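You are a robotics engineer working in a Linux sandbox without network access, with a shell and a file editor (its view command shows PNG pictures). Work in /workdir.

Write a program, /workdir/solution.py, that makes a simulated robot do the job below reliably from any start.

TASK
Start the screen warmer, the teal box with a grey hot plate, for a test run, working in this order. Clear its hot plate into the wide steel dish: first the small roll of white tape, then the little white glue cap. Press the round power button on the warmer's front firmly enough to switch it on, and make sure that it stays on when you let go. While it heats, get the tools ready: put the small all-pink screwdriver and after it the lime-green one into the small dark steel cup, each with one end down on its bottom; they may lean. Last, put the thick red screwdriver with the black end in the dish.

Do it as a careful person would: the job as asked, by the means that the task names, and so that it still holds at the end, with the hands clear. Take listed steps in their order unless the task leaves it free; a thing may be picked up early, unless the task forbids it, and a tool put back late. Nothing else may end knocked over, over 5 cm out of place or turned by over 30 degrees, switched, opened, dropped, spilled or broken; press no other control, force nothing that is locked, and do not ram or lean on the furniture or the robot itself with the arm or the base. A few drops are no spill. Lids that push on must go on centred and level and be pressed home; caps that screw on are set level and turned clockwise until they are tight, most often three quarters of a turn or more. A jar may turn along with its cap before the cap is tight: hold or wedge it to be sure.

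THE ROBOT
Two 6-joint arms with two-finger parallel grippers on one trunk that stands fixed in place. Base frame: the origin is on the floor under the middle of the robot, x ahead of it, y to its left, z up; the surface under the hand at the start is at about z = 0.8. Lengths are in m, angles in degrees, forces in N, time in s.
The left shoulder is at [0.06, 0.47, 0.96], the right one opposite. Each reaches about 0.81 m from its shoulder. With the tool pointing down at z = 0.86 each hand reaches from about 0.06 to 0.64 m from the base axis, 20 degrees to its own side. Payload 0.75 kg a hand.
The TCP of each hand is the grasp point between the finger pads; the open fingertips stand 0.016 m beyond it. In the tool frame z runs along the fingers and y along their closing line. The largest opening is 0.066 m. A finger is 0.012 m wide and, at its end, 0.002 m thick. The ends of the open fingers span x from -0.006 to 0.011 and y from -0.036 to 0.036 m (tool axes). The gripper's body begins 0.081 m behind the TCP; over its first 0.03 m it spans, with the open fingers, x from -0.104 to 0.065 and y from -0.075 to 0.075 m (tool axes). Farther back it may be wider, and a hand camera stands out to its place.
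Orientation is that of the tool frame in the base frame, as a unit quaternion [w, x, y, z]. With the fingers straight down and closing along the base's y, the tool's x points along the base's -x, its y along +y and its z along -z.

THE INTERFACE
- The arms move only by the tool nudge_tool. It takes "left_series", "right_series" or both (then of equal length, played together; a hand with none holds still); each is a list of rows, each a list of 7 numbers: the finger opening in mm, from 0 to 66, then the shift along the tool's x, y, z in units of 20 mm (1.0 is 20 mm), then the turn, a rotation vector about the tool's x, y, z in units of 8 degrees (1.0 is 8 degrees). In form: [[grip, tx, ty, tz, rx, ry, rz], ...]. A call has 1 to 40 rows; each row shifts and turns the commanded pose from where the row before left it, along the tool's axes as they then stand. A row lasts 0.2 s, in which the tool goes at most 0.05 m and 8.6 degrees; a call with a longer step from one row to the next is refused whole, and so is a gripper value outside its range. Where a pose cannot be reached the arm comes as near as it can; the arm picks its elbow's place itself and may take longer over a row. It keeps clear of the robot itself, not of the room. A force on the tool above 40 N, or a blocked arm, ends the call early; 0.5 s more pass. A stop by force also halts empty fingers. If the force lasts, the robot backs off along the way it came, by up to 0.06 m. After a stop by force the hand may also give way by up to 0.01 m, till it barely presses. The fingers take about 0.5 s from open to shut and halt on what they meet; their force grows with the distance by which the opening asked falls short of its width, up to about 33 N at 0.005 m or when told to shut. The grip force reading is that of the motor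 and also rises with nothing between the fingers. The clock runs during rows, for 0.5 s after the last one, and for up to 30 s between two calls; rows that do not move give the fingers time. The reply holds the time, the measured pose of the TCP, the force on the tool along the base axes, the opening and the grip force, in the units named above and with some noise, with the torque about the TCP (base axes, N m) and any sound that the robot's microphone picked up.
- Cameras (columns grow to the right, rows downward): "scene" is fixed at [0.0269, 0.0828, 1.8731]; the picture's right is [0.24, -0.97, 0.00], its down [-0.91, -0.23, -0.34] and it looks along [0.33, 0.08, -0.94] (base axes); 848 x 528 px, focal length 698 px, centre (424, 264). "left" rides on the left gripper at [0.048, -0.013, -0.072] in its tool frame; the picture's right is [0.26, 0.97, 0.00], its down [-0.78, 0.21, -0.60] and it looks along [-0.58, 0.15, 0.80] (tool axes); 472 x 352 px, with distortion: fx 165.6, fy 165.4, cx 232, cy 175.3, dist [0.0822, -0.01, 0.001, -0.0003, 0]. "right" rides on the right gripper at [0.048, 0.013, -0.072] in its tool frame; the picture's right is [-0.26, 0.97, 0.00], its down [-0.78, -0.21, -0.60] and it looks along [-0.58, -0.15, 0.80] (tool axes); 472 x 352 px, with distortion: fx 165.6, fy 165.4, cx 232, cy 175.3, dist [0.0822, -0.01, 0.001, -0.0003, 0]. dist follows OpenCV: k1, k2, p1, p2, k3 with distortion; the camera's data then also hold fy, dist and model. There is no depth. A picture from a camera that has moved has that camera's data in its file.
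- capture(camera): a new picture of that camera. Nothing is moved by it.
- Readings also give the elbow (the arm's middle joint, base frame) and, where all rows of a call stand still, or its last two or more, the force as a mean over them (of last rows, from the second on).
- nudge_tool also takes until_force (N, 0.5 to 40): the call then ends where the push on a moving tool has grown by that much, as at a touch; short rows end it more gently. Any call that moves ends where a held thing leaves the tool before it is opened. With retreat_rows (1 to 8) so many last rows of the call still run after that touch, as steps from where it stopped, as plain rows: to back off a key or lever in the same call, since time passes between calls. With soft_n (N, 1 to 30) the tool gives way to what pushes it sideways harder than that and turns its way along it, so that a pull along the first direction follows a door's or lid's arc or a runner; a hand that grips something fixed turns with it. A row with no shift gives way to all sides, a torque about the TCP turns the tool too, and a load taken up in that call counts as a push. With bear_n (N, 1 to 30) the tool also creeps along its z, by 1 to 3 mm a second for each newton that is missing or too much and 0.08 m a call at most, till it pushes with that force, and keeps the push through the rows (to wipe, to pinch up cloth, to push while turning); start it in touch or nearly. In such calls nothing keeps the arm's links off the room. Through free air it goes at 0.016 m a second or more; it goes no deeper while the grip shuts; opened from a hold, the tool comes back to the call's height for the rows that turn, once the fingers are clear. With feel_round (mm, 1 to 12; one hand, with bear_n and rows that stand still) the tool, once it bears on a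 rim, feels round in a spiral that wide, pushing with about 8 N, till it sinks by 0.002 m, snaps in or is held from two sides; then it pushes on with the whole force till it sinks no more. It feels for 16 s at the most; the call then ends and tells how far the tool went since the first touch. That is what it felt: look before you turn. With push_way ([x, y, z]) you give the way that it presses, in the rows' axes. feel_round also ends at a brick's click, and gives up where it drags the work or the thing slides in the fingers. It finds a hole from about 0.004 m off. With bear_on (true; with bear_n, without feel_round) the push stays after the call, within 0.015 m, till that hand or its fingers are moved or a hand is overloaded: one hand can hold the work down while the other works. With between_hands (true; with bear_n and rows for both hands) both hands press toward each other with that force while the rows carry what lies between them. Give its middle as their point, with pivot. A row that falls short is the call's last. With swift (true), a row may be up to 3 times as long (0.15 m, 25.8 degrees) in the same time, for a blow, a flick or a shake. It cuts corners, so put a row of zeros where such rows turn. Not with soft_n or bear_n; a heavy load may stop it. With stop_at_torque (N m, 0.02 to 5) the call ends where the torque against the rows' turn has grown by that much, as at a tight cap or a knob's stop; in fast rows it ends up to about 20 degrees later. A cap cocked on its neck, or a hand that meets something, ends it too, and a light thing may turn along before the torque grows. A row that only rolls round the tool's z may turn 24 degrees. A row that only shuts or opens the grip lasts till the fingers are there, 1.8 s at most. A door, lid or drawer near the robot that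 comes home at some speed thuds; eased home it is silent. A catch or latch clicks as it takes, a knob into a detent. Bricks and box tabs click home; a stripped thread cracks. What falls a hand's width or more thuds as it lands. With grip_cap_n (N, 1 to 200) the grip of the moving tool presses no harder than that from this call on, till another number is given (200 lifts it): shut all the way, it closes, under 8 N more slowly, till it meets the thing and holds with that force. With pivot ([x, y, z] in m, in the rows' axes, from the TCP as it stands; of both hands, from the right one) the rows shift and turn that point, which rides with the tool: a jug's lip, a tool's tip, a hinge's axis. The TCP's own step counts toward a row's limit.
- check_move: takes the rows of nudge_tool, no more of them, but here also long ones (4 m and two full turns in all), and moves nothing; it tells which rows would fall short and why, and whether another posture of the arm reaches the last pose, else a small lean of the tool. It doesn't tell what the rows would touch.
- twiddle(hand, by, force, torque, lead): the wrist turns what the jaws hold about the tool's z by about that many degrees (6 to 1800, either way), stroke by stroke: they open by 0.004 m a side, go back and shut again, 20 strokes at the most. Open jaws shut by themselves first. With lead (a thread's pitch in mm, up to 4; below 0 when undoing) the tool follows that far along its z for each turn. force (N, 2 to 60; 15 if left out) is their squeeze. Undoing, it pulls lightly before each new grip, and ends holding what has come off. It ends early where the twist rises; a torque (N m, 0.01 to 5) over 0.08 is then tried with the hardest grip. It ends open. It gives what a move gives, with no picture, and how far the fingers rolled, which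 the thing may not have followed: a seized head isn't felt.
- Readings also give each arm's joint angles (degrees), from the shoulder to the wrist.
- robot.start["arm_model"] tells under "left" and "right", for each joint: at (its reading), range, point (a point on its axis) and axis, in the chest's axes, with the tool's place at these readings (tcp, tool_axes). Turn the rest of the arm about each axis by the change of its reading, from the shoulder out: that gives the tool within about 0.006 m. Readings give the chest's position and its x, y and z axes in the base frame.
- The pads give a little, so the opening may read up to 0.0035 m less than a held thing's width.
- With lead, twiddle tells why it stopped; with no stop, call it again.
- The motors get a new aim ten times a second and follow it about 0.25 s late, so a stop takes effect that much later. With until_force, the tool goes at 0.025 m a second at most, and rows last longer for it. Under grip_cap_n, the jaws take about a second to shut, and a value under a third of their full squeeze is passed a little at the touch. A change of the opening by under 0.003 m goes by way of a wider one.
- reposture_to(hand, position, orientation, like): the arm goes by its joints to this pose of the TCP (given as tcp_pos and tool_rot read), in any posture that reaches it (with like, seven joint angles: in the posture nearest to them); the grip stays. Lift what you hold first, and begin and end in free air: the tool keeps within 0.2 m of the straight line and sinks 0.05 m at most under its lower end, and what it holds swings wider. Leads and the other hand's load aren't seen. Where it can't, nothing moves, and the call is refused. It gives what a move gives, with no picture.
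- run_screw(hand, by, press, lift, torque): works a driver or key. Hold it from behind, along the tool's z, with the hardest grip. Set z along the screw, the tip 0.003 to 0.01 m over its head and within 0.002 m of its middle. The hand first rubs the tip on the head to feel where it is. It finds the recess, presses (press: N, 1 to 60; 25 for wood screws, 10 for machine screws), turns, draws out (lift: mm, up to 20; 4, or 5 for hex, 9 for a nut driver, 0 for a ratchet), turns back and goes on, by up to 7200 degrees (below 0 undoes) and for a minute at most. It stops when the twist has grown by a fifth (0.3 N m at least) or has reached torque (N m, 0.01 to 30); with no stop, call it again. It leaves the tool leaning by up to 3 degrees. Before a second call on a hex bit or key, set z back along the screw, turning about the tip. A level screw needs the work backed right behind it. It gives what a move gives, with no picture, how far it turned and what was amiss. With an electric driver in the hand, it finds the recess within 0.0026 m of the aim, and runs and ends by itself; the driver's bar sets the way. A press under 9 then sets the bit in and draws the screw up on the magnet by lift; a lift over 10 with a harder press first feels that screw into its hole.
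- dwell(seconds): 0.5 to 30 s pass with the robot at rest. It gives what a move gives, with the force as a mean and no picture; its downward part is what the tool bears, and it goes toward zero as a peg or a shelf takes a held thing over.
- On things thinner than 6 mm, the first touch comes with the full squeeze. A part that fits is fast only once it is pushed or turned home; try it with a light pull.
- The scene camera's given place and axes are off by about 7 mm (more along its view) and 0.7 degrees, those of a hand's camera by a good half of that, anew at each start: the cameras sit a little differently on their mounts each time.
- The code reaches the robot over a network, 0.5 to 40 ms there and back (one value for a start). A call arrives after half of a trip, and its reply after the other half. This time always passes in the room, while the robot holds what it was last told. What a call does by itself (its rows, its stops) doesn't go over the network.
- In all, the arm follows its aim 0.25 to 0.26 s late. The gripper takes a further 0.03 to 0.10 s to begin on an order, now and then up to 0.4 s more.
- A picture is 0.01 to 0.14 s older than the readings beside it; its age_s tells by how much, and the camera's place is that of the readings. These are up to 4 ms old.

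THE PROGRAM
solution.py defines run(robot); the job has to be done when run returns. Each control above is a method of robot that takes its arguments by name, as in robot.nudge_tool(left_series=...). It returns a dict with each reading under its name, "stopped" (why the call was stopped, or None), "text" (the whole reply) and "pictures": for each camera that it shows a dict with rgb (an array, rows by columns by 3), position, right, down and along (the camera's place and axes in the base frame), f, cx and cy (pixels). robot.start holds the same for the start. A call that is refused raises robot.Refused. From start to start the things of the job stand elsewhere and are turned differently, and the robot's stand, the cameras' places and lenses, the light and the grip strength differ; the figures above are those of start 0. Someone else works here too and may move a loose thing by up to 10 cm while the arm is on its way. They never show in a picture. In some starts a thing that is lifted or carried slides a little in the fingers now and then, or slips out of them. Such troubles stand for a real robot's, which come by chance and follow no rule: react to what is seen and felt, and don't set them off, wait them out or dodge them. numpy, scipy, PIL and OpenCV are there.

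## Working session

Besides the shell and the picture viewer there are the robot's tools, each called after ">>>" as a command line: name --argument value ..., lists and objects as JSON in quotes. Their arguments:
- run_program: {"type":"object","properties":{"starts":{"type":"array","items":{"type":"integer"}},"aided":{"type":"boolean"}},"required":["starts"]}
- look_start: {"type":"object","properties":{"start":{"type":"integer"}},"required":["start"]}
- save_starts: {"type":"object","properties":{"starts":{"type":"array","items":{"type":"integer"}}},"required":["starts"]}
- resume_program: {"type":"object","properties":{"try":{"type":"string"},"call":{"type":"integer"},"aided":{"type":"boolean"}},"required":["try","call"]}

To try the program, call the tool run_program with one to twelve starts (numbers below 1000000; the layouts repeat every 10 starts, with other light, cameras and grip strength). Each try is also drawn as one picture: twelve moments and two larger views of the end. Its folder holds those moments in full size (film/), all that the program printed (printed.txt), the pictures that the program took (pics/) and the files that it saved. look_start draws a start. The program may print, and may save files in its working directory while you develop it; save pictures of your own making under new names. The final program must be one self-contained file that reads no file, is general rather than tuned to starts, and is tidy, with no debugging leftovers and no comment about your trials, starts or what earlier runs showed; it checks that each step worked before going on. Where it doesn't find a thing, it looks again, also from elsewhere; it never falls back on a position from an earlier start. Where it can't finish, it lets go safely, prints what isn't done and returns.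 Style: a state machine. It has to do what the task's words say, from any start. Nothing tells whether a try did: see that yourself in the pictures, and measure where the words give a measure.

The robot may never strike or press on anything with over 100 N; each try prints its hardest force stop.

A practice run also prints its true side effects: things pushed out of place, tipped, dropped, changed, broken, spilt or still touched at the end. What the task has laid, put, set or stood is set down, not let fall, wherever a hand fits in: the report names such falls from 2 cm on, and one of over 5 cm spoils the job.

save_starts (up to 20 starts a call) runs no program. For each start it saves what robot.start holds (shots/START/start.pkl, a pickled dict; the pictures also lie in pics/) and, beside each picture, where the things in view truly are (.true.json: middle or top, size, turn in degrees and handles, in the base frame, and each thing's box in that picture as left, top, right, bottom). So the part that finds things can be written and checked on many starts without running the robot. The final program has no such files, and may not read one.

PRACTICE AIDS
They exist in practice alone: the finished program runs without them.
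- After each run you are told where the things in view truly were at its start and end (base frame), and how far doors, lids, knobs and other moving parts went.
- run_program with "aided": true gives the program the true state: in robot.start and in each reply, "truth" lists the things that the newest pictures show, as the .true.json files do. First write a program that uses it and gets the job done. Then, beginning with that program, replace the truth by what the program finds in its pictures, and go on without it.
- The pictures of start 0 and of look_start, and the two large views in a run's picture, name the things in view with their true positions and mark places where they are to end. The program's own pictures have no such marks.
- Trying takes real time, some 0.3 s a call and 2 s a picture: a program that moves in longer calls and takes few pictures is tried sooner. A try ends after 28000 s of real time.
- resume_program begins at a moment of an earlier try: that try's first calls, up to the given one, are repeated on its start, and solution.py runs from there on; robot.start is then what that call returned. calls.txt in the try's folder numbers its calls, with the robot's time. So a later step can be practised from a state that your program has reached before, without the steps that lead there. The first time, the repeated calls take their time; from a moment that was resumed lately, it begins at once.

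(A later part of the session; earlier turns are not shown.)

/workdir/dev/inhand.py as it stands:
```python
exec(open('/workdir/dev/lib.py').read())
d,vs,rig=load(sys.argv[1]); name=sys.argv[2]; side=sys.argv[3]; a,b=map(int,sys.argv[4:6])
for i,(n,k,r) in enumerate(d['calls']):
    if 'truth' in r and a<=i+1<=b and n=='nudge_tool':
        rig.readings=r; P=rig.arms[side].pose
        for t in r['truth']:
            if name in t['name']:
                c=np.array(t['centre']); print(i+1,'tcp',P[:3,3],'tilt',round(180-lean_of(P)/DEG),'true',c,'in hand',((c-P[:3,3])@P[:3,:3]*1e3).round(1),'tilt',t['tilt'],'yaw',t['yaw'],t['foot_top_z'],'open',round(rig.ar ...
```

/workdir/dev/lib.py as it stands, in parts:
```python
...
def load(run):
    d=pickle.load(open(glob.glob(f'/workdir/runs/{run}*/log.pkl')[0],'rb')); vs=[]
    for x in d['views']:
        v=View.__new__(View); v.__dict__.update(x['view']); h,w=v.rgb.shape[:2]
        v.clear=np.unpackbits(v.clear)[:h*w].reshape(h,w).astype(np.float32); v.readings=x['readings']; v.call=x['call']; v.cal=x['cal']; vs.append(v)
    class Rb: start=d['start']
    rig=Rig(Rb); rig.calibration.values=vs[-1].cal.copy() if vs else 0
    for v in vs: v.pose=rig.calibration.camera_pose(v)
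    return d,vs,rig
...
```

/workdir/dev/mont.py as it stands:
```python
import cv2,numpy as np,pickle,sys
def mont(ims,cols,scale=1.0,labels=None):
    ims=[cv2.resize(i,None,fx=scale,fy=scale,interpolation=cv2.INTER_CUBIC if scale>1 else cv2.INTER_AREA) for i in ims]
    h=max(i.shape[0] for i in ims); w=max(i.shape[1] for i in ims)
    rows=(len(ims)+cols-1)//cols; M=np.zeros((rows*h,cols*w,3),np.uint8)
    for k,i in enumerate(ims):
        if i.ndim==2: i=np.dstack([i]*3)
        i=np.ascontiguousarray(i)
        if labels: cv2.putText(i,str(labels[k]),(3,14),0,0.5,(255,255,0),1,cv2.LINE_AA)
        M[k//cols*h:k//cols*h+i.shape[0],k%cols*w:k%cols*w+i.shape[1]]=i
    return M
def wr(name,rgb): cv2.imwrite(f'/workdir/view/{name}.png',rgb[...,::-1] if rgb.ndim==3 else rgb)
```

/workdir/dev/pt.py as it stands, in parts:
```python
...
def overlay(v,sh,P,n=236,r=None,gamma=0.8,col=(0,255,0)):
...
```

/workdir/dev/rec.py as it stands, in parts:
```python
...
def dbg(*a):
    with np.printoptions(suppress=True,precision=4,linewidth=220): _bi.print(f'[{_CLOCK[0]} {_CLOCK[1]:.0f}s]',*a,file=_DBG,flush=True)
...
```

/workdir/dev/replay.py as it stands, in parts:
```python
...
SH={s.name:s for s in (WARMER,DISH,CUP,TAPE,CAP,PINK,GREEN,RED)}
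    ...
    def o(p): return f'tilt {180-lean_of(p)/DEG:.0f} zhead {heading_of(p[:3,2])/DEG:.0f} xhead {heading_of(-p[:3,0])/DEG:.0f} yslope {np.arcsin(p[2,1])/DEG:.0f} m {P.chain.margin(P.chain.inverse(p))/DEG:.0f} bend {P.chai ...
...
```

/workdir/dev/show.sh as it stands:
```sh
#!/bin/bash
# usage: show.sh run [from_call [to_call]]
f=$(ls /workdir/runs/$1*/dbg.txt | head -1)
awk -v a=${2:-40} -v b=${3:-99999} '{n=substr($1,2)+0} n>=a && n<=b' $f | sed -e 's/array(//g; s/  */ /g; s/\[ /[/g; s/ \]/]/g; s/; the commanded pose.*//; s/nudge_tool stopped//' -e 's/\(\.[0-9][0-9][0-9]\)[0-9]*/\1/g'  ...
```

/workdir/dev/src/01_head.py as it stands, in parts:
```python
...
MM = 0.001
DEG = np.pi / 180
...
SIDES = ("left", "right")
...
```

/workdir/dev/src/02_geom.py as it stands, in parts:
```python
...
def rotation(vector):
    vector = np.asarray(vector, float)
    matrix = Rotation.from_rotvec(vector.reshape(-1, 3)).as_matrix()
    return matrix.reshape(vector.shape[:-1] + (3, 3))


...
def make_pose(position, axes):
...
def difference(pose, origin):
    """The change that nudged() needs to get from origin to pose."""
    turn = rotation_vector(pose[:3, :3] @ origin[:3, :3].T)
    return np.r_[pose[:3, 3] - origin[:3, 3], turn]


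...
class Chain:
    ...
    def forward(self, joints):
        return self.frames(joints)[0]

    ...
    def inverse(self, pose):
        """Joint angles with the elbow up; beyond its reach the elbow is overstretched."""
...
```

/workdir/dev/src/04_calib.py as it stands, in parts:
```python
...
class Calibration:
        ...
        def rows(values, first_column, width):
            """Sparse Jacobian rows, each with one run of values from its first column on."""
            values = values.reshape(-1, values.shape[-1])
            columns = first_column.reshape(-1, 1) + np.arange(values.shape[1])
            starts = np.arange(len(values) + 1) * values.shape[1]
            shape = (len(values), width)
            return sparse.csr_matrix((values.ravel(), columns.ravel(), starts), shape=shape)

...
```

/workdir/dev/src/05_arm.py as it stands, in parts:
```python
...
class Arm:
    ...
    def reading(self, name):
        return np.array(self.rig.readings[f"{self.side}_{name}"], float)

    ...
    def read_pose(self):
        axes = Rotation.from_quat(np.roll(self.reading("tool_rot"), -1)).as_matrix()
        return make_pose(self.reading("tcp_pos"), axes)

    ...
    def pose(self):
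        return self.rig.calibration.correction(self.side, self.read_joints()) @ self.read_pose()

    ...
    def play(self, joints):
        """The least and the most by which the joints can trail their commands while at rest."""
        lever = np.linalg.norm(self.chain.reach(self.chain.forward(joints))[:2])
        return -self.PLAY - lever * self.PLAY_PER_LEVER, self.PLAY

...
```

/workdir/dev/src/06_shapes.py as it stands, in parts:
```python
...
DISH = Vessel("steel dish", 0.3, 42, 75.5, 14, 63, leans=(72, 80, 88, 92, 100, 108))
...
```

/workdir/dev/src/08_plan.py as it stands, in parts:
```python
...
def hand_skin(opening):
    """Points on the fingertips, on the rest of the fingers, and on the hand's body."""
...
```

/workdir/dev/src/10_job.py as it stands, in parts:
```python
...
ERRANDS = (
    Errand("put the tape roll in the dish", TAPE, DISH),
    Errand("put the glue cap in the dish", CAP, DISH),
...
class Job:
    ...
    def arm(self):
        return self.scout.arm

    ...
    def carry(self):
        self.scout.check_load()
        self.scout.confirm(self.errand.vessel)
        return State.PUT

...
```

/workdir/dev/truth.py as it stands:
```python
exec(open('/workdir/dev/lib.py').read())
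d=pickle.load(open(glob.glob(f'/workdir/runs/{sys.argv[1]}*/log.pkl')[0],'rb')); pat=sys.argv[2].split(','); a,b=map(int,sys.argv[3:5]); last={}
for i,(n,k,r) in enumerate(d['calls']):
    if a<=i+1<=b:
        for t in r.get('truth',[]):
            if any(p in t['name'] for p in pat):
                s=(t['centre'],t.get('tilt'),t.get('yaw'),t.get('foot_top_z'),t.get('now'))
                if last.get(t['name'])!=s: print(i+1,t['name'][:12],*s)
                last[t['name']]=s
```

```bash
cd /workdir && dev/show.sh 014_start26 0 99999 'viewpoint|gone' | awk '/FIND lime/{f=1} f' | head -50
```

```text
[187 413s] ===== FIND lime-green screwdriver
[189 427s] moved right [0.318 0.150 0.931] [1.686 -0.669 0.328 0.071 -0.058 -0.009]
[192 439s] moved right [0.367 0.136 0.924] [0.715 0.300 4.882 0.207 0.129 -0.195]
[194 439s] match lime-green screwdriver on None 0.5 ([0.378, 0.233, 0.806]), [-0.79, -0.61, 0.09])) [66, 67, 68]
[194 439s] in place lime-green screwdriver 0.52 [-0.080 -3.120 -3.762]
[194 439s] ===== PICK lime-green screwdriver
[194 439s] plans [0.8 0.89]
[194 439s] grasp [18.034 52.174 0.683] place [-16.448 3.868 45.164 22.368 -20.804]
[195 455s] moved right [0.161 -0.687 1.08] [-2.207 -1.880 -4.378 0.105 1.922 0.009]
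[196 463s] moved left [0.334 0.201 0.856] [4.935 -6.483 2.823 -0.711 0.421 0.630]
[199 469s] step [0.885 0.753 1.292] [-6.5 12.5 2.1]
[200 469s] follow lime-green screwdriver 0.71 [1.671 1.458 0.863] 69
[201 471s] step [-1.587 1.389 -1.977] [0.5 -3.9 6.6]
[202 471s] follow lime-green screwdriver 0.7 [-0.261 -0.498 -0.115] 70
[203 473s] step [-0.453 -1.506 1.208] [-1.4 0.4 4.7]
[204 474s] step [2.736 0.608 -4.787] [-17.2 9.7 17.5]
[205 475s] step [1.565 0.868 -4.505] [-13.5 -4.1 30.2]
[207 477s] STOPPED  in row 1 (left hand): the force on the tool passed its limit at 40 N (the readings are from after the stop)
[207 477s] SETBACK the left arm stopped in row 1 (left hand): the force on the tool passed its limit at 40 N (the readings are from after the stop)
[207 477s] ===== RECOVER lime-green screwdriver
[212 485s] ===== NEXT lime-green screwdriver
[213 485s] ===== FIND lime-green screwdriver
[214 489s] moved left [0.375 0.266 0.914] [-0.985 -2.242 1.205 -0.106 -0.272 -0.213]
[218 496s] moved left [0.351 0.226 0.913] [1.657 0.530 -0.416 0.326 0.189 -0.062]
[220 496s] match lime-green screwdriver on None 0.58 ([0.380, 0.236, 0.808]), [-0.8 , -0.6 , 0.02])) [72, 73, 74]
[220 496s] in place lime-green screwdriver 0.58 [0.617 0.629 2.774]
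[220 496s] ===== PICK lime-green screwdriver
[220 496s] plans [0.82 0.92]
[220 496s] grasp [25.085 52.135 -0.049] place [-16.531 3.198 50.641 20.522 -7.933]
[221 510s] moved left [0.329 0.198 0.859] [-1.183 0.557 -1.486 0.201 0.010 -0.128]
[224 514s] step [0.117 -0.291 0.546] [-0.8 2.8 4.5]
[225 514s] follow lime-green screwdriver 0.69 [-0.723 -1.130 -0.529] 75
[226 516s] step [0.749 1.827 -1.274] [0.6 -3.6 5.6]
[227 516s] follow lime-green screwdriver 0.71 [0.337 -0.220 0.108] 76
[228 518s] step [0.552 -0.439 1.120] [0.9 -3.3 6.3]
[229 520s] step [2.715 0.151 -2.031] [-8.6 -0.2 13.1]
[230 520s] step [2.231 0.449 -1.919] [-13.3 1.3 18.7]
[232 523s] gripped 0.009 0.013 23.3
[233 525s] ===== CARRY lime-green screwdriver
[234 525s] load lime-green screwdriver 0.63 0.63 [0.747 0.779] [2.030 0.656 1.734 0. -1.581 -0.533] 77
[235 532s] moved left [0.351 0.152 0.924] [0.100 -0.499 -2.541 -0.032 0.349 -0.317]
[237 532s] follow steel cup 0.49 [-0.102 0.515 -0.255] 78
[237 532s] ===== PUT lime-green screwdriver
[237 532s] replan 0.77 [-16.401 3.719 47.475 21.114 -10.827]
[238 537s] moved left [0.354 0.108 0.964] [-0.968 -0.757 1.707 0.030 -0.390 -0.003]
[239 537s] load lime-green screwdriver 0.61 0.61 [0.775 0.728] [1.785 0.768 -1.949 0.038 3.893 -0.552] 80
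[241 538s] step [0.064 0.181 -0.944] [0.4 -1.7 -5.4]
[242 540s] step [-1.756 0.809 0.199] [1.7 -1.3 5.2]
[243 543s] step [0.959 -0.826 -0.954] [0.5 -2.8 5.9]
[244 545s] step [-2.933 -0.244 -4.691] [1.8 -1.4 10.6]
```

```bash
cd /workdir && cat > /tmp/a.py <<'E'
exec(open('/workdir/dev/replay.py').read())
import re
for run in ['014_start30','014_start26','014_start21','014_start28','014_start47','014_start55']:
    d,vs,rig=load(run); L=open(f'/workdir/runs/{run}/dbg.txt').read().split('\n'); o=[]
    for k,l in enumerate(L):
        if 'met something' in l or 'gripped' in l or 'STOPPED' in l:
            j=max(j for j in range(k) if '  step' in L[j]); c=int(L[j][1:].split()[0]); n,kw,r=d['calls'][c-1]; rig.readings=r; side=[s for s in SIDES if s+'_series' in kw][0]; a=rig.arms[side]
            z=carry(a.pose,hand_skin(round(a.opening,3))[0])[:,2].min(); o.append(f'{side[0]}{z*1e3-800:.1f}/F{a.reading("force")[2]:.0f}')
    print(run,[l.split('table')[1].split()[0][:6] for l in L if '] table' in l],*o)
E
python3 /tmp/a.py;  dev/show.sh 014_start28 0 99999 'moved|viewpoint|gone' | awk '/FIND glue/{f=1} f' | head -26
```

```text
014_start30 ['0.7980'] l84.0/F6 l88.4/F-5 r1.5/F11 l1.1/F26 l0.7/F27 l0.5/F29 l0.6/F28 l0.7/F25 l0.5/F25 l0.8/F26
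014_start26 ['0.8011'] l86.2/F6 l91.6/F-3 r4.2/F6 l2.9/F30 l3.1/F19 l2.7/F5
014_start21 ['0.7989'] l87.0/F-2 l92.0/F7 r1.6/F14 l1.3/F12 l1.0/F7 l0.6/F12
014_start28 ['0.7988'] l84.7/F6 l89.6/F-2 l3.8/F6 r2.7/F7 l0.7/F20 l-0.6/F9
014_start47 ['0.7963'] l84.9/F-3 l88.1/F3 r-0.5/F13 l-0.5/F24 l-1.3/F7
014_start55 ['0.7985'] l84.7/F6 l89.3/F-4 r1.8/F8 l0.2/F24 l0.3/F7
[84 200s] ===== FIND glue cap
[89 213s] match glue cap on screen warmer 0.48 ([0.361, 0.579, 0.893]), [0., 0., 1.])) [36, 37, 38]
[89 213s] in place glue cap 0.48 [-0.577 -0.163 0.554]
[89 213s] ===== PICK glue cap
[89 213s] plans [1.71 2.01]
[89 213s] grasp [3.96 53.061 138.406] place [25.769 24.036 -28.642 0. 0.]
[93 229s] follow glue cap 0.66 [-0.032 -0.850 -1.122] 39
[94 231s] step [0.276 -0.061 0.159] [18.2 -0.7 -4.8]
[95 231s] follow glue cap 0.68 [-0.346 -0.447 0.117] 40
[96 233s] step [-0.073 0.080 -0.316] [17.1 -0.8 -4.1]
[97 235s] step [-1.263 0.539 -0.975] [13.9 -0.4 -2.4]
[99 238s] gripped 0.0 0.012 1.2
[99 238s] SETBACK the fingers missed the glue cap
[99 238s] ===== RECOVER glue cap
[104 246s] ===== NEXT glue cap
[105 246s] ===== FIND glue cap
[112 261s] match glue cap on screen warmer 0.16 ([0.464, 0.633, 0.891]), [-0.11, -0.99, 0.06])) [42, 43, 44]
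[112 261s] match glue cap on None 0.51 ([0.289 , 0.639, 0.809]), [0., 0., 1.])) [42, 43, 44]
[112 261s] match glue cap on steel dish 0.0 None [42, 43, 44]
[112 261s] match glue cap on steel cup 0.0 None [42, 43, 44]
[117 273s] match glue cap on None 0.62 ([0.288, 0.640, 0.808]), [0., 0., 1.])) [43, 45, 46, 47]
[117 273s] ===== PICK glue cap
[117 273s] plans [1.91 2.15]
[117 273s] grasp [3.952 37.986 -43.180] place [-24.223 37.136 -56.589 0. 0.]
[121 290s] step [0.254 1.293 0.522] [0.5 0.1 -7.6]
[122 290s] follow glue cap 0.68 [-0.315 -0.279 -0.123] 48
```

```bash
cd /workdir && python3 dev/truth.py 014_start28 'glue' 85 125; sed -n '95,99p' runs/014_start28/calls.txt; dev/show.sh 014_start21 0 99999 'moved|viewpoint|gone|step' | awk '/PRESS/{f=1} f' | head -32 | cut -c1-110; dev/show.sh 014_start21 0 99999 'moved|viewpoint|gone|step' | awk '/FIND red/{f=1} f' | grep -E "plans|grasp|replan|load|SETB|follow steel|=====" | head -40 | cut -c1-130
```

```text
85 glue cap [0.355, 0.58, 0.895] 0 -90.0 [0.884, 0.906] None
99 glue cap [0.283, 0.64, 0.811] 0 93.0 [0.8, 0.822] None
95 231.3 s capture
96 233.3 s nudge_tool
97 235.3 s nudge_tool
98 236.2 s nudge_tool
99 238.4 s nudge_tool
[125 293s] ===== PRESS power button
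[129 307s] button 0.693 [0.312 0.567 0.837] [48, 49]
[129 307s] display [7. 8. 10. 12.] 49
[135 320s] push [-4.740 0.097 0.475] [-6.8 -6.4 4.9]
[136 322s] push [-3.056 -0.720 -0.224] [-8.3 -5.8 7.3]
[137 322s] SOUND ['heard: click']
[137 322s] push [-2.804 0.196 -0.892] [-5.5 -6.7 9.6]
[138 323s] push home [-1.384 0.285 -1.190] [-22.2 -6.5 10.3]
[144 334s] display [6. 7. 9. 11.] 50
[144 334s] SETBACK the warmer did not stay on
[144 334s] ===== RECOVER power button
[149 341s] ===== NEXT power button
[150 341s] ===== PRESS power button
[154 347s] button 0.698 [0.312 0.568 0.838] [52, 53]
[154 347s] display [7. 8. 9. 18.] 53
[160 360s] push [-3.966 1.667 0.007] [-2.7 -2.6 2.4]
[161 361s] push [-2.936 -0.309 -0.885] [-6.6 -1.9 -1.7]
[162 362s] SOUND ['heard: click']
[162 362s] push [-2.212 -0.136 -0.762] [-0.8 2. -9.1]
[163 363s] push home [-0.405 0.231 -0.966] [-24.4 -2.8 8.4]
[169 374s] display [26. 63. 228.4 236.7] 54
[169 374s] ===== NEXT power button
[170 374s] ===== FIND pink screwdriver
[176 390s] match pink screwdriver on None 0.63 ([0.499 , -0.229, 0.804]), [0.14, 0.99, -0.02])) [56, 57, 58]
[176 390s] in place pink screwdriver 0.63 [-0.371 1.173 -2.665]
[176 390s] ===== PICK pink screwdriver
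[176 390s] plans [0.49 0.49]
[176 390s] grasp [22.612 80.210 -0.013] place [-9.298 -13.967 71.274 34.978 1.099]
[181 403s] follow pink screwdriver 0.69 [-0.086 -0.414 0.012] 59
[183 405s] follow pink screwdriver 0.7 [-0.188 0.503 -0.016] 60
[189 413s] gripped 0.010 0.012 23.0
[190 415s] ===== CARRY pink screwdriver
[265 580s] ===== FIND red screwdriver
[270 592s] ===== PICK red screwdriver
[270 592s] plans [1.47 1.25]
[270 592s] grasp [37.049 60.328 -0.263] place [-55.237 1.935 150.655 106.198 8.398]
[282 620s] ===== CARRY red screwdriver
[283 620s] load red screwdriver 0.2 0.31 [0.131 0.212] [11.255 0.217 29.424 -0.191 41.515 0.525] 89
[286 626s] follow steel dish 0.61 [-0.328 0.748 -0.419] 90
[286 626s] ===== PUT red screwdriver
[286 626s] replan 53.63 [-62.188 28.695 144.588 92. 0.265]
[286 626s] SETBACK there is no room for the red screwdriver in the steel dish
[286 626s] ===== RECOVER red screwdriver
[288 632s] ===== CARRY red screwdriver
[289 632s] load red screwdriver 0.44 0.45 [0.310 0.325] [-0.874 0.467 3.791 -0. -0.028 1.159] 92
[292 633s] follow steel dish 0.61 [0.249 -0.199 0.174] 93
[292 633s] ===== PUT red screwdriver
[292 633s] replan 51.53 [-63. 24.067 149.734 92. -0.57]
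[292 633s] SETBACK there is no room for the red screwdriver in the steel dish
[292 633s] ===== RECOVER red screwdriver
[294 640s] ===== PUT_BACK red screwdriver
[299 652s] ===== NEXT red screwdriver
[300 652s] ===== FIND red screwdriver
[307 664s] ===== PICK red screwdriver
[307 664s] plans [1.39 1.29]
[307 664s] grasp [36.369 58.195 -1.02] place [-55.512 0.385 154.065 105.095 7.775]
[320 692s] ===== CARRY red screwdriver
[321 692s] load red screwdriver 0.15 0.24 [0.113 0.148] [-14.651 0.383 -12.504 0.063 -20.181 0.296] 101
[324 698s] follow steel dish 0.62 [-0.415 -0.113 -0.114] 102
[324 698s] ===== PUT red screwdriver
[324 698s] replan 0.72 [-55.873 -2.89 161.079 107.971 7.445]
[326 706s] load red screwdriver 0.12 0.22 [0.106 0.136] [-5.822 0.371 4.464 0. 2.457 0.587] 104
[338 722s] ===== CHECK red screwdriver
[346 742s] ===== NEXT red screwdriver
[346 742s] ===== REVIEW red screwdriver
[355 766s] ===== FINISH red screwdriver
```

```bash
cd /workdir && cat > /tmp/a.py <<'E'
import pickle,glob,re
for run in sorted(glob.glob('/workdir/runs/009*')+glob.glob('/workdir/runs/010*')+glob.glob('/workdir/runs/01[34]*')):
    d=pickle.load(open(run+'/log.pkl','rb')); L=open(run+'/dbg.txt').read().split('\n'); s=run.split('/')[-1][:3]+'_'+run.split('start')[1]+' '
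    for l in L:
        if '] push' in l:
            c=int(l[1:].split()[0]); r=d['calls'][c-1][2]; k=[t for t in r.get('truth',[]) if 'warmer key' in t['name']]
            x=float(l.split('[')[2].split()[0])
            if x>-4 or r.get('heard'): s+=f"{x:.1f}:{k[0].get('now') if k else '?'}{'C' if r.get('heard') else ''}{'H' if 'home' in l else ''} "
            last=c
        if 'SOUND' in l and 'last' in dir() and 0<int(l[1:].split()[0])-last<4 and not any(f"[{l[1:].split()[0]} " in m and '] push' in m for m in L): s+='(late '+l.split('SOUND')[1][:20]+') '
        if 'did not stay' in l: s+='FAIL | '
    print(s)
print(k)
E
python3 /tmp/a.py
```

```text
009_0 -3.5:-0.0 -2.5:0.0005C -0.7:0.0015H FAIL | -3.4:-0.0 -2.2:0.0007C -0.9:0.0015H 
009_1 -2.3:-0.0 -1.1:0.0005 -0.0:0.0015C 0.4:0.0015H 
009_2 -3.0:-0.0 -1.4:-0.0 -0.4:0.0007C 0.6:0.0015H 
010_2 -3.4:-0.0 -2.7:-0.0 -2.2:0.0003 -1.0:0.0014C -0.5:0.0015H 
010_3 -2.8:0.0001 -1.9:0.0013C -0.7:0.0015H 
010_4 -2.8:0.001C -1.8:0.0015H FAIL | -3.4:0.0002 -1.7:0.0015C -1.2:0.0015H 
010_5 -3.6:-0.0 -1.4:0.0015C -0.7:0.0015H 
013_13 -3.8:-0.0 -2.9:0.0003 -1.6:0.0015C 0.0:0.0015H 
013_6 -3.4:-0.0 -1.4:0.0012C -0.3:0.0015H 
013_7 -3.8:-0.0 -2.0:-0.0 -1.1:-0.0 0.0:0.0004 1.7:0.0015C 2.8:0.0015H 
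013_8 -3.3:0.0012C -1.9:0.0015H 
013_9 -3.2:-0.0 -2.0:0.001C -0.5:0.0015H 
014_21 -3.1:0.0004 -2.8:0.0009C -1.4:0.0015H FAIL | -4.0:-0.0 -2.9:0.0001 -2.2:0.0009C -0.4:0.0015H 
014_26 -3.0:-0.0 -1.8:-0.0 -0.4:0.0003 0.5:0.001C 1.6:0.0015H 
014_28 -4.8:0.001C -3.8:0.0015H 
014_30 -4.3:0.0015C -3.0:0.0015H 
014_47 -2.5:0.0013C -1.8:0.0015H 
014_55 -2.4:-0.0 -1.3:0.0006C 0.1:0.0015H 
[{'name': 'screen warmer key', 'centre': [0.315, 0.57, 0.837], 'handles': [[0.313, 0.57, 0.837]], 'moves': 'slides', 'axis': [1.0, 0.0, 0.0], 'now': 0.0015, 'shut_open': [0.0, 0.002]}]
```

```bash
cd /workdir && cat > dev/slides.py <<'E'
# largest in-hand jumps between consecutive calls (aided runs)
exec(open('/workdir/dev/replay.py').read())
TN={'tape':'tape roll','glue':'glue cap','pink':'pink screwdriver','lime':'green screwdriver','red':'red screwdriver'}
for run in sorted(sum((glob.glob(f'/workdir/runs/{p}*') for p in sys.argv[1:]),[])):
    name=run.split('/')[-1]; d,vs,rig=load(name+'/'); L=open(run+'/dbg.txt').read().split('\n'); s=name[:4]+name[9:]; a=None
    for l in L:
        if '===== CARRY' in l and a is None: a=int(l[1:].split()[0])-1; th=TN[l.split('CARRY ')[1].split()[0].split('-')[0]]
        if a and any(f'===== {w}' in l for w in('CHECK','NEXT')):
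            side=[x for x in SIDES if x+'_series' in d['calls'][a-1][1]][0]; X=[]
            for c in range(a,int(l[1:].split()[0])+1):
                n,k,r=d['calls'][c-1]; rig.readings=r if n!='capture' else rig.readings; arm=rig.arms[side]
                if n=='nudge_tool' and side+'_series' in k and k[side+'_series'][-1][0]>0: break
                T=[t for t in r.get('truth',[]) if t['name']==th]
                if T and n=='nudge_tool': X.append((np.array(T[0]['centre'])-arm.pose[:3,3])@arm.pose[:3,:3]*1e3)
            if len(X)>1:
                X=np.array(X); e=X-X[0]; k=np.argmax(np.linalg.norm(e,axis=1)); s+=f' {th[:3]}{e[k].round().astype(int).tolist()}'.replace(', ',',')
            a=None
    print(s)
E
sed -i "s#glob.glob(f'/workdir/runs/{run}\*/log.pkl')\[0\]#glob.glob(f'/workdir/runs/{run}*/log.pkl'.replace('/*/','/'))[0]#" dev/lib.py; python3 dev/slides.py 009 010 013 014
```

```text
009_0 tap[5,-5,-1] glu[0,-8,4] pin[1,5,1] gre[5,0,-3] red[6,-1,2]
009_1 tap[-3,2,-1] glu[1,2,-4] pin[4,-1,2] gre[2,1,-4] red[-3,-1,-1] red[-2,0,0]
009_2 tap[-5,1,3] glu[7,3,-3] pin[3,0,1] gre[4,4,0] red[1,4,-1]
010_2 tap[-7,3,2] glu[4,5,-2] pin[-2,-2,4] gre[-2,-4,0] red[1,-5,-3]
010_3 tap[-6,-5,2] glu[-5,-6,-12] pin[6,-7,5] gre[5,11,0] red[-6,-7,-5]
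010_4 tap[2,6,0] glu[7,0,-4] pin[3,-1,1] gre[5,0,-5] red[-5,0,0]
010_5 tap[1,2,2] glu[1,2,2] pin[-3,-2,0] gre[-1,1,2] red[0,-3,0]
013_13 tap[-10,9,1] glu[9,2,-10] pin[8,-6,2] gre[3,11,2] red[6,7,-5]
013_6 tap[4,-8,-2] glu[0,-8,3] pin[-1,-6,-3]
013_7 tap[0,5,-1] glu[-1,6,-2] pin[1,0,2] gre[-4,2,1] red[-1,-3,0]
013_8 tap[0,6,2] glu[5,1,-5] pin[-5,-4,0] gre[-5,-2,-3] gre[-2,0,0] red[4,-2,0]
013_9 tap[8,-9,3] glu[-7,1,6] pin[4,3,6] gre[-4,-7,1] red[-1,-8,4]
014_21 tap[-5,2,1] glu[1,0,-5] pin[4,-2,5] gre[-2,3,-2] red[-4,0,0] red[-4,-1,-1]
014_26 tap[-7,-7,15] glu[-1,-9,5] pin[3,7,-2] gre[8,1,0] red[-1,6,3]
014_28 tap[4,-4,-3] glu[-3,5,2] pin[-5,-5,0] gre[1,5,0] red[-4,-1,-1]
014_30 tap[4,2,1] glu[-1,-4,2] pin[1,5,-1]
014_47 tap[-3,-2,1] glu[6,3,-3] pin[5,-1,2] gre[-5,-1,-1] red[4,0,-1]
014_55 tap[0,1,2] glu[1,-2,0] pin[-2,2,3] gre[-2,0,1] red[-3,0,1]
```

```bash
cd /workdir && dev/show.sh 014_start47 0 99999 'moved|viewpoint|gone|step|steel dish 0.0|warmer 0.0' | awk '/CHECK pink/{f=1} f' | grep -E "pink|CHECK|SETB|=====" | head -24 | cut -c1-130; python3 dev/truth.py 014_start47 'pink screw' 170 240 | tail -4
```

```text
[179 408s] ===== CHECK pink screwdriver
[188 432s] match pink screwdriver on steel cup 0.55 ([0.438, 0.082, 0.841]), [0.06, 0.66, 0.75])) [62, 63]
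[188 432s] CHECK pink screwdriver True True
[188 432s] ===== NEXT pink screwdriver
[189 432s] ===== FIND lime-green screwdriver
[196 458s] ===== PICK lime-green screwdriver
[210 500s] ===== CARRY lime-green screwdriver
[215 511s] ===== PUT lime-green screwdriver
[227 536s] ===== CHECK lime-green screwdriver
[234 548s] match pink screwdriver on steel cup 0.34 ([0.442, 0.089 , 0.848]), [-0.25, 0.45, 0.86])) [76, 77]
[234 548s] in place pink screwdriver 0.22 [4.480 9.933 -0.382]
[234 548s] match pink screwdriver on None 0.0 None [76, 77]
[234 548s] CHECK pink screwdriver False True
[234 548s] CHECK lime-green screwdriver True True
[234 548s] SETBACK the pink screwdriver is not seen resting in the steel cup
[234 548s] ===== RECOVER lime-green screwdriver
[239 556s] ===== NEXT lime-green screwdriver
[240 556s] ===== FIND pink screwdriver
[245 564s] match pink screwdriver on steel cup 0.42 ([0.441, 0.081, 0.841]), [-0.08, 0.64, 0.76])) [80, 81, 82]
[245 564s] ===== CHECK pink screwdriver
[250 575s] match pink screwdriver on steel cup 0.28 ([0.443, 0.098, 0.853]), [-0.01, 0.48, 0.88])) [83, 84]
[250 575s] in place pink screwdriver 0.46 [0.419 2.678 3.455]
[250 575s] CHECK pink screwdriver True True
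[250 575s] CHECK lime-green screwdriver True True
177 pink screwdr [0.436, 0.082, 0.848] 146 80.0 [0.802, 0.893] None
178 pink screwdr [0.441, 0.079, 0.842] 139 139.0 [0.799, 0.886] None
179 pink screwdr [0.44, 0.079, 0.842] 138 137.0 [0.799, 0.886] None
226 pink screwdr [0.443, 0.079, 0.843] 139 142.0 [0.799, 0.886] None
```

```bash
cd /workdir && dev/show.sh 014_start26 244 275 'gone|0.0 None' | cut -c1-140 | head -24; dev/show.sh 014_start26 55 84 'gone|0.0 None|moved|viewp' | cut -c1-140 | grep -E "load|gripped|step|===" | tail -14;  python3 dev/inhand.py 014_start26 'tape roll' left 60 80 | cut -c1-150
```

```text
[244 545s] step [-2.933 -0.244 -4.691] [1.8 -1.4 10.6]
[247 551s] ===== CHECK lime-green screwdriver
[247 551s] viewpoint left 0.04 [0.345 0.159 0.884] [-0.004 -0.642 -0.766]
[247 551s] SETBACK no clear way for the left arm
[247 551s] ===== RECOVER lime-green screwdriver
[252 558s] ===== NEXT lime-green screwdriver
[253 558s] ===== FIND lime-green screwdriver
[253 558s] viewpoint left 0.01 [0.343 0.138 0.972] [-0.148 -0.321 -0.935]
[254 564s] moved left [0.343 0.138 0.972] [0.127 -1.830 -3.181 0.167 0.414 0.295]
[257 567s] viewpoint left 0.0 [0.309 0.107 0.972] [0.341 -0.089 -0.935]
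[258 572s] moved left [0.309 0.107 0.972] [1.775 0.957 2.516 -0.095 -0.098 -0.101]
[260 572s] match lime-green screwdriver on steel cup 0.49 ([0.347, 0.105, 0.851]), [0.37, 0.51, 0.78])) [83, 84, 85]
[260 572s] ===== CHECK lime-green screwdriver
[260 572s] viewpoint left 0.06 [0.341 0.113 0.94] [-0.138 -0.232 -0.962]
[261 577s] moved left [0.341 0.113 0.94] [-2.186 0.595 -1.289 0.021 0.161 0.431]
[262 577s] viewpoint left 0.01 [0.313 0.087 0.918] [0.374 -0.086 -0.923]
[263 582s] moved left [0.313 0.087 0.918] [0.504 -1.006 1.035 0.143 -0.070 -0.101]
[265 582s] match steel cup on None 0.45 ([0.337, 0.090, 0.827]), [0., 0., 1.])) [86, 87, 88]
[265 582s] in place steel cup 0.45 [1.453 0.731 2.159]
[265 582s] match pink screwdriver on steel cup 0.45 ([0.358, 0.091, 0.848]), [0.31, 0.45, 0.84])) [86, 87]
[265 582s] in place pink screwdriver 0.34 [-5.355 -3.651 -0.659]
[265 582s] CHECK pink screwdriver True True
[265 582s] match lime-green screwdriver on steel cup 0.48 ([0.350, 0.109, 0.856]), [0.21, 0.44, 0.87])) [86, 87]
[265 582s] in place lime-green screwdriver 0.58 [-2.090 -1.957 -1.754]
[58 147s] step [-0.442 0.693 0.461] [2.3 -1.7 6.1]
[59 149s] step [0.259 -0.411 0.756] [3.2 -1.9 6.]
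[61 152s] gripped 0.031 0.033 12.7
[62 154s] ===== CARRY tape roll
[63 154s] load tape roll 0.31 0.4 [0.449 0.333] [2.809 1.117 1.004 0.084 12.533 -0.603] 27
[66 159s] ===== PUT tape roll
[68 166s] load tape roll 0.32 0.27 [0.479 0.404] [3.218 -0.595 5.077 0.038 -30.820 0.133] 30
[70 168s] step [1.321 0.065 2.679] [4.4 -1.9 5.4]
[71 169s] step [1.137 -0.128 2.679] [-8.3 5.6 -3.6]
[72 170s] step [-0.676 0.026 -1.712] [-5.9 3.3 -6.6]
[73 172s] step [-0.598 -1.261 1.918] [-16.8 13.4 2.6]
[74 173s] step [-0.055 -1.007 0.881] [-11.7 10.2 -3.6]
[75 175s] step [-0.575 1.574 -4.895] [3.9 -3.8 4.7]
[78 180s] ===== CHECK tape roll
60 tcp [0.4252 0.5805 0.9032] tilt 43 true [0.425 0.58  0.891] in hand [8.7 0.4 8.5] tilt 0 yaw -90.0 [0.884, 0.898] open 47.0 []
61 tcp [0.4253 0.5804 0.9033] tilt 43 true [0.423 0.579 0.892] in hand [8.1 2.7 7.9] tilt 0 yaw -90.0 [0.885, 0.899] open 31.8 []
62 tcp [0.4262 0.5806 0.9361] tilt 43 true [0.425 0.579 0.924] in hand [9.1 1.6 8.1] tilt 0 yaw -90.0 [0.917, 0.932] open 31.8 []
64 tcp [0.5105 0.047  0.9141] tilt 35 true [0.511 0.033 0.9  ] in hand [ 3.2  2.7 19.4] tilt 77 yaw -118.0 [0.88, 0.921] open 31.4 []
67 tcp [0.5906 0.007  0.8882] tilt 43 true [ 0.597 -0.006  0.871] in hand [ 1.9 -4.8 21.9] tilt 2 yaw 125.0 [0.863, 0.878] open 31.4 []
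70 tcp [0.5899 0.0074 0.864 ] tilt 43 true [ 0.597 -0.005  0.846] in hand [ 2.2 -3.9 22.6] tilt 2 yaw 125.0 [0.839, 0.854] open 31.4 []
71 tcp [0.59   0.0076 0.864 ] tilt 43 true [ 0.597 -0.005  0.846] in hand [ 2.2 -4.1 22.6] tilt 2 yaw 125.0 [0.839, 0.854] open 31.4 []
72 tcp [0.5918 0.0075 0.8684] tilt 43 true [ 0.599 -0.006  0.851] in hand [ 1.4 -4.6 22.6] tilt 2 yaw 125.0 [0.843, 0.859] open 31.4 []
73 tcp [0.5918 0.0087 0.8462] tilt 43 true [ 0.599 -0.004  0.829] in hand [ 1.6 -4.1 22.2] tilt 2 yaw 125.0 [0.821, 0.836] open 31.4 []
74 tcp [0.5912 0.0085 0.8473] tilt 43 true [ 0.598 -0.004  0.83 ] in hand [ 1.8 -4.4 21.9] tilt 2 yaw 125.0 [0.822, 0.837] open 31.4 []
75 tcp [0.5917 0.0059 0.8398] tilt 44 true [ 0.599 -0.007  0.822] in hand [ 2.  -4.1 22.7] tilt 3 yaw 125.0 [0.814, 0.83] open 31.4 []
76 tcp [0.5912 0.0052 0.8397] tilt 44 true [ 0.598 -0.008  0.822] in hand [ 2.  -4.5 22.5] tilt 3 yaw 125.0 [0.814, 0.83] open 31.4 []
77 tcp [0.5925 0.0059 0.8396] tilt 44 true [ 0.598 -0.008  0.821] in hand [ 3.1 -6.2 22.9] tilt 0 yaw 125.0 [0.814, 0.828] open 41.3 []
78 tcp [0.5784 0.018  0.8806] tilt 44 true [ 0.598 -0.008  0.821] in hand [17.7 -4.7 65.4] tilt 0 yaw 125.0 [0.814, 0.828] open 41.3 []
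79 tcp [0.5829 0.0715 0.9285] tilt 41 true [ 0.598 -0.008  0.821] in hand [ -9.9  10.  133.8] tilt 0 yaw 125.0 [0.814, 0.828] open 41.3 []
80 tcp [0.5819 0.0719 0.9278] tilt 41 true [ 0.598 -0.008  0.821] in hand [ -8.1   8.4 133.8] tilt 0 yaw 125.0 [0.814, 0.828] open 41.3 []
```

```bash
cd /workdir && cat > /tmp/a.py <<'E'
exec(open('/workdir/dev/replay.py').read())
ims=[];lab=[]
for run,ix in (('014_start26',(27,30)),('014_start21',(89,104))):
  d,vs,rig=load(run)
  for i in ix:
    n,p=[(n,p) for n,p,q,j in d['stash'] if q==-2 and j==[i]][0]; ims.append(overlay(vs[i],SH[n],p,n=380,r=0.045 if 'tape' in n else 0.05)); lab.append(f'{run} {i}')
  print([p[:3,3] for n,p,q,j in d['stash'] if n==DISH.name][1:4])
wr('a',mont(ims,4,labels=lab))
E
python3 /tmp/a.py
```

```text
[array([ 0.5989, -0.0163,  0.8226]), array([ 0.5974, -0.0153,  0.8215]), array([ 0.5969, -0.015 ,  0.8233])]
[array([ 0.5956, -0.0214,  0.8199]), array([ 0.5952, -0.021 ,  0.8196]), array([ 0.5965, -0.0211,  0.8194])]
```

View /workdir/view/a.png

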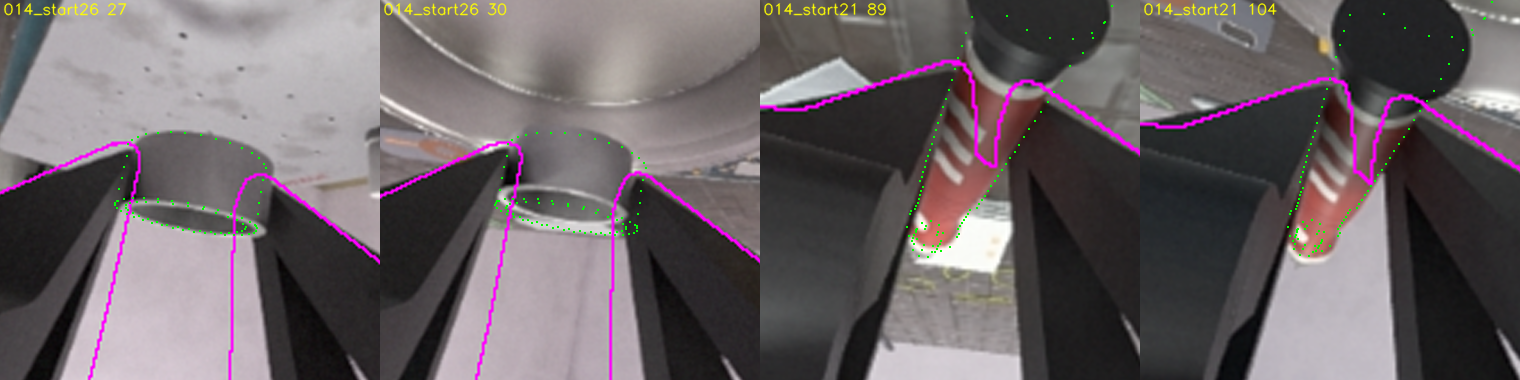

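```bash
cd /workdir && cat > /tmp/a.py <<'E'
exec(open('/workdir/dev/replay.py').read())
R={'left':[],'right':[]}
for run in ['014_start55','014_start47','014_start28','014_start21']:
    d,vs,rig=load(run); rig.readings=d['start']; aim={s:rig.arms[s].read_pose() for s in SIDES}
    for c,(n,k,r) in enumerate(d['calls']):
        if n!='nudge_tool': continue
        s=[x for x in SIDES if x+'_series' in k][0]; rows=np.array(k[s+'_series']); a=rig.arms[s]; rig.readings=r
        for w in rows: aim[s]=aim[s]@make_pose(w[1:4]*0.02,rotation(w[4:]*8*DEG))
        if len(rows)==3 and np.abs(rows[:,1:]).max()<1e-6:
            j=a.chain.inverse(a.read_pose()); lag=a.chain.inverse(aim[s])-j; lo,hi=a.play(j)
            e=lag-(lo+hi)/2; R[s].append(np.r_[e/DEG,difference(a.chain.forward(j+e),a.chain.forward(j))[2]/MM,rows[0,0]])
for s in R:
    X=np.array(R[s]); print(s,len(X),'mean',X[:,:7].mean(0).round(2),'sd',X[:,:7].std(0).round(2)); print('  z shut',X[X[:,7]==0,6].round()); print('  z open',X[X[:,7]>0,6].round())
print(np.array(a.play(j))/DEG)
E
python3 /tmp/a.py
```

```text
left 84 mean [-0.07  0.12  0.07  0.08 -0.33 -0.04 -0.5 ] sd [0.25 0.46 0.45 0.54 0.38 0.57 2.92]
  z shut [ 3.  3.  0. -8.  1.  2. -2. -2. -8. -3. -1. -3. -3. -5. -9. -2.  2. -2. -2. -0. -7. -2. -7.]
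  z open [ 2.  2.  4.  1.  5.  2.  2.  1. -1.  1.  0.  6.  5. -0.  3.  2. -2.  3. -2. -2. -3. -6. -0. -1. -1. -0.  3. -0.  3.  1. -3. -3. -4. -2. -0.  2. -3. -1. -1. -3.  0.  2.  3.  0.  2. -2. -2. -0. -2.
 -1. -1.  1. -3.  1.  1.  1. -1.  0. -2.  4.  1.]
right 16 mean [ 0.03 -0.14  0.14  0.59 -0.36 -0.01  0.85] sd [0.09 0.42 0.57 0.28 0.28 0.23 4.41]
  z shut [-5. -3. -7. -6.]
  z open [-3.  6.  0.  1.  6.  6. -2.  4.  3.  1.  5.  6.]
[[-0.08  -1.966 -0.37  -0.07  -0.15  -0.17 ]
 [ 0.08   0.3    0.37   0.07   0.15   0.17 ]]
```

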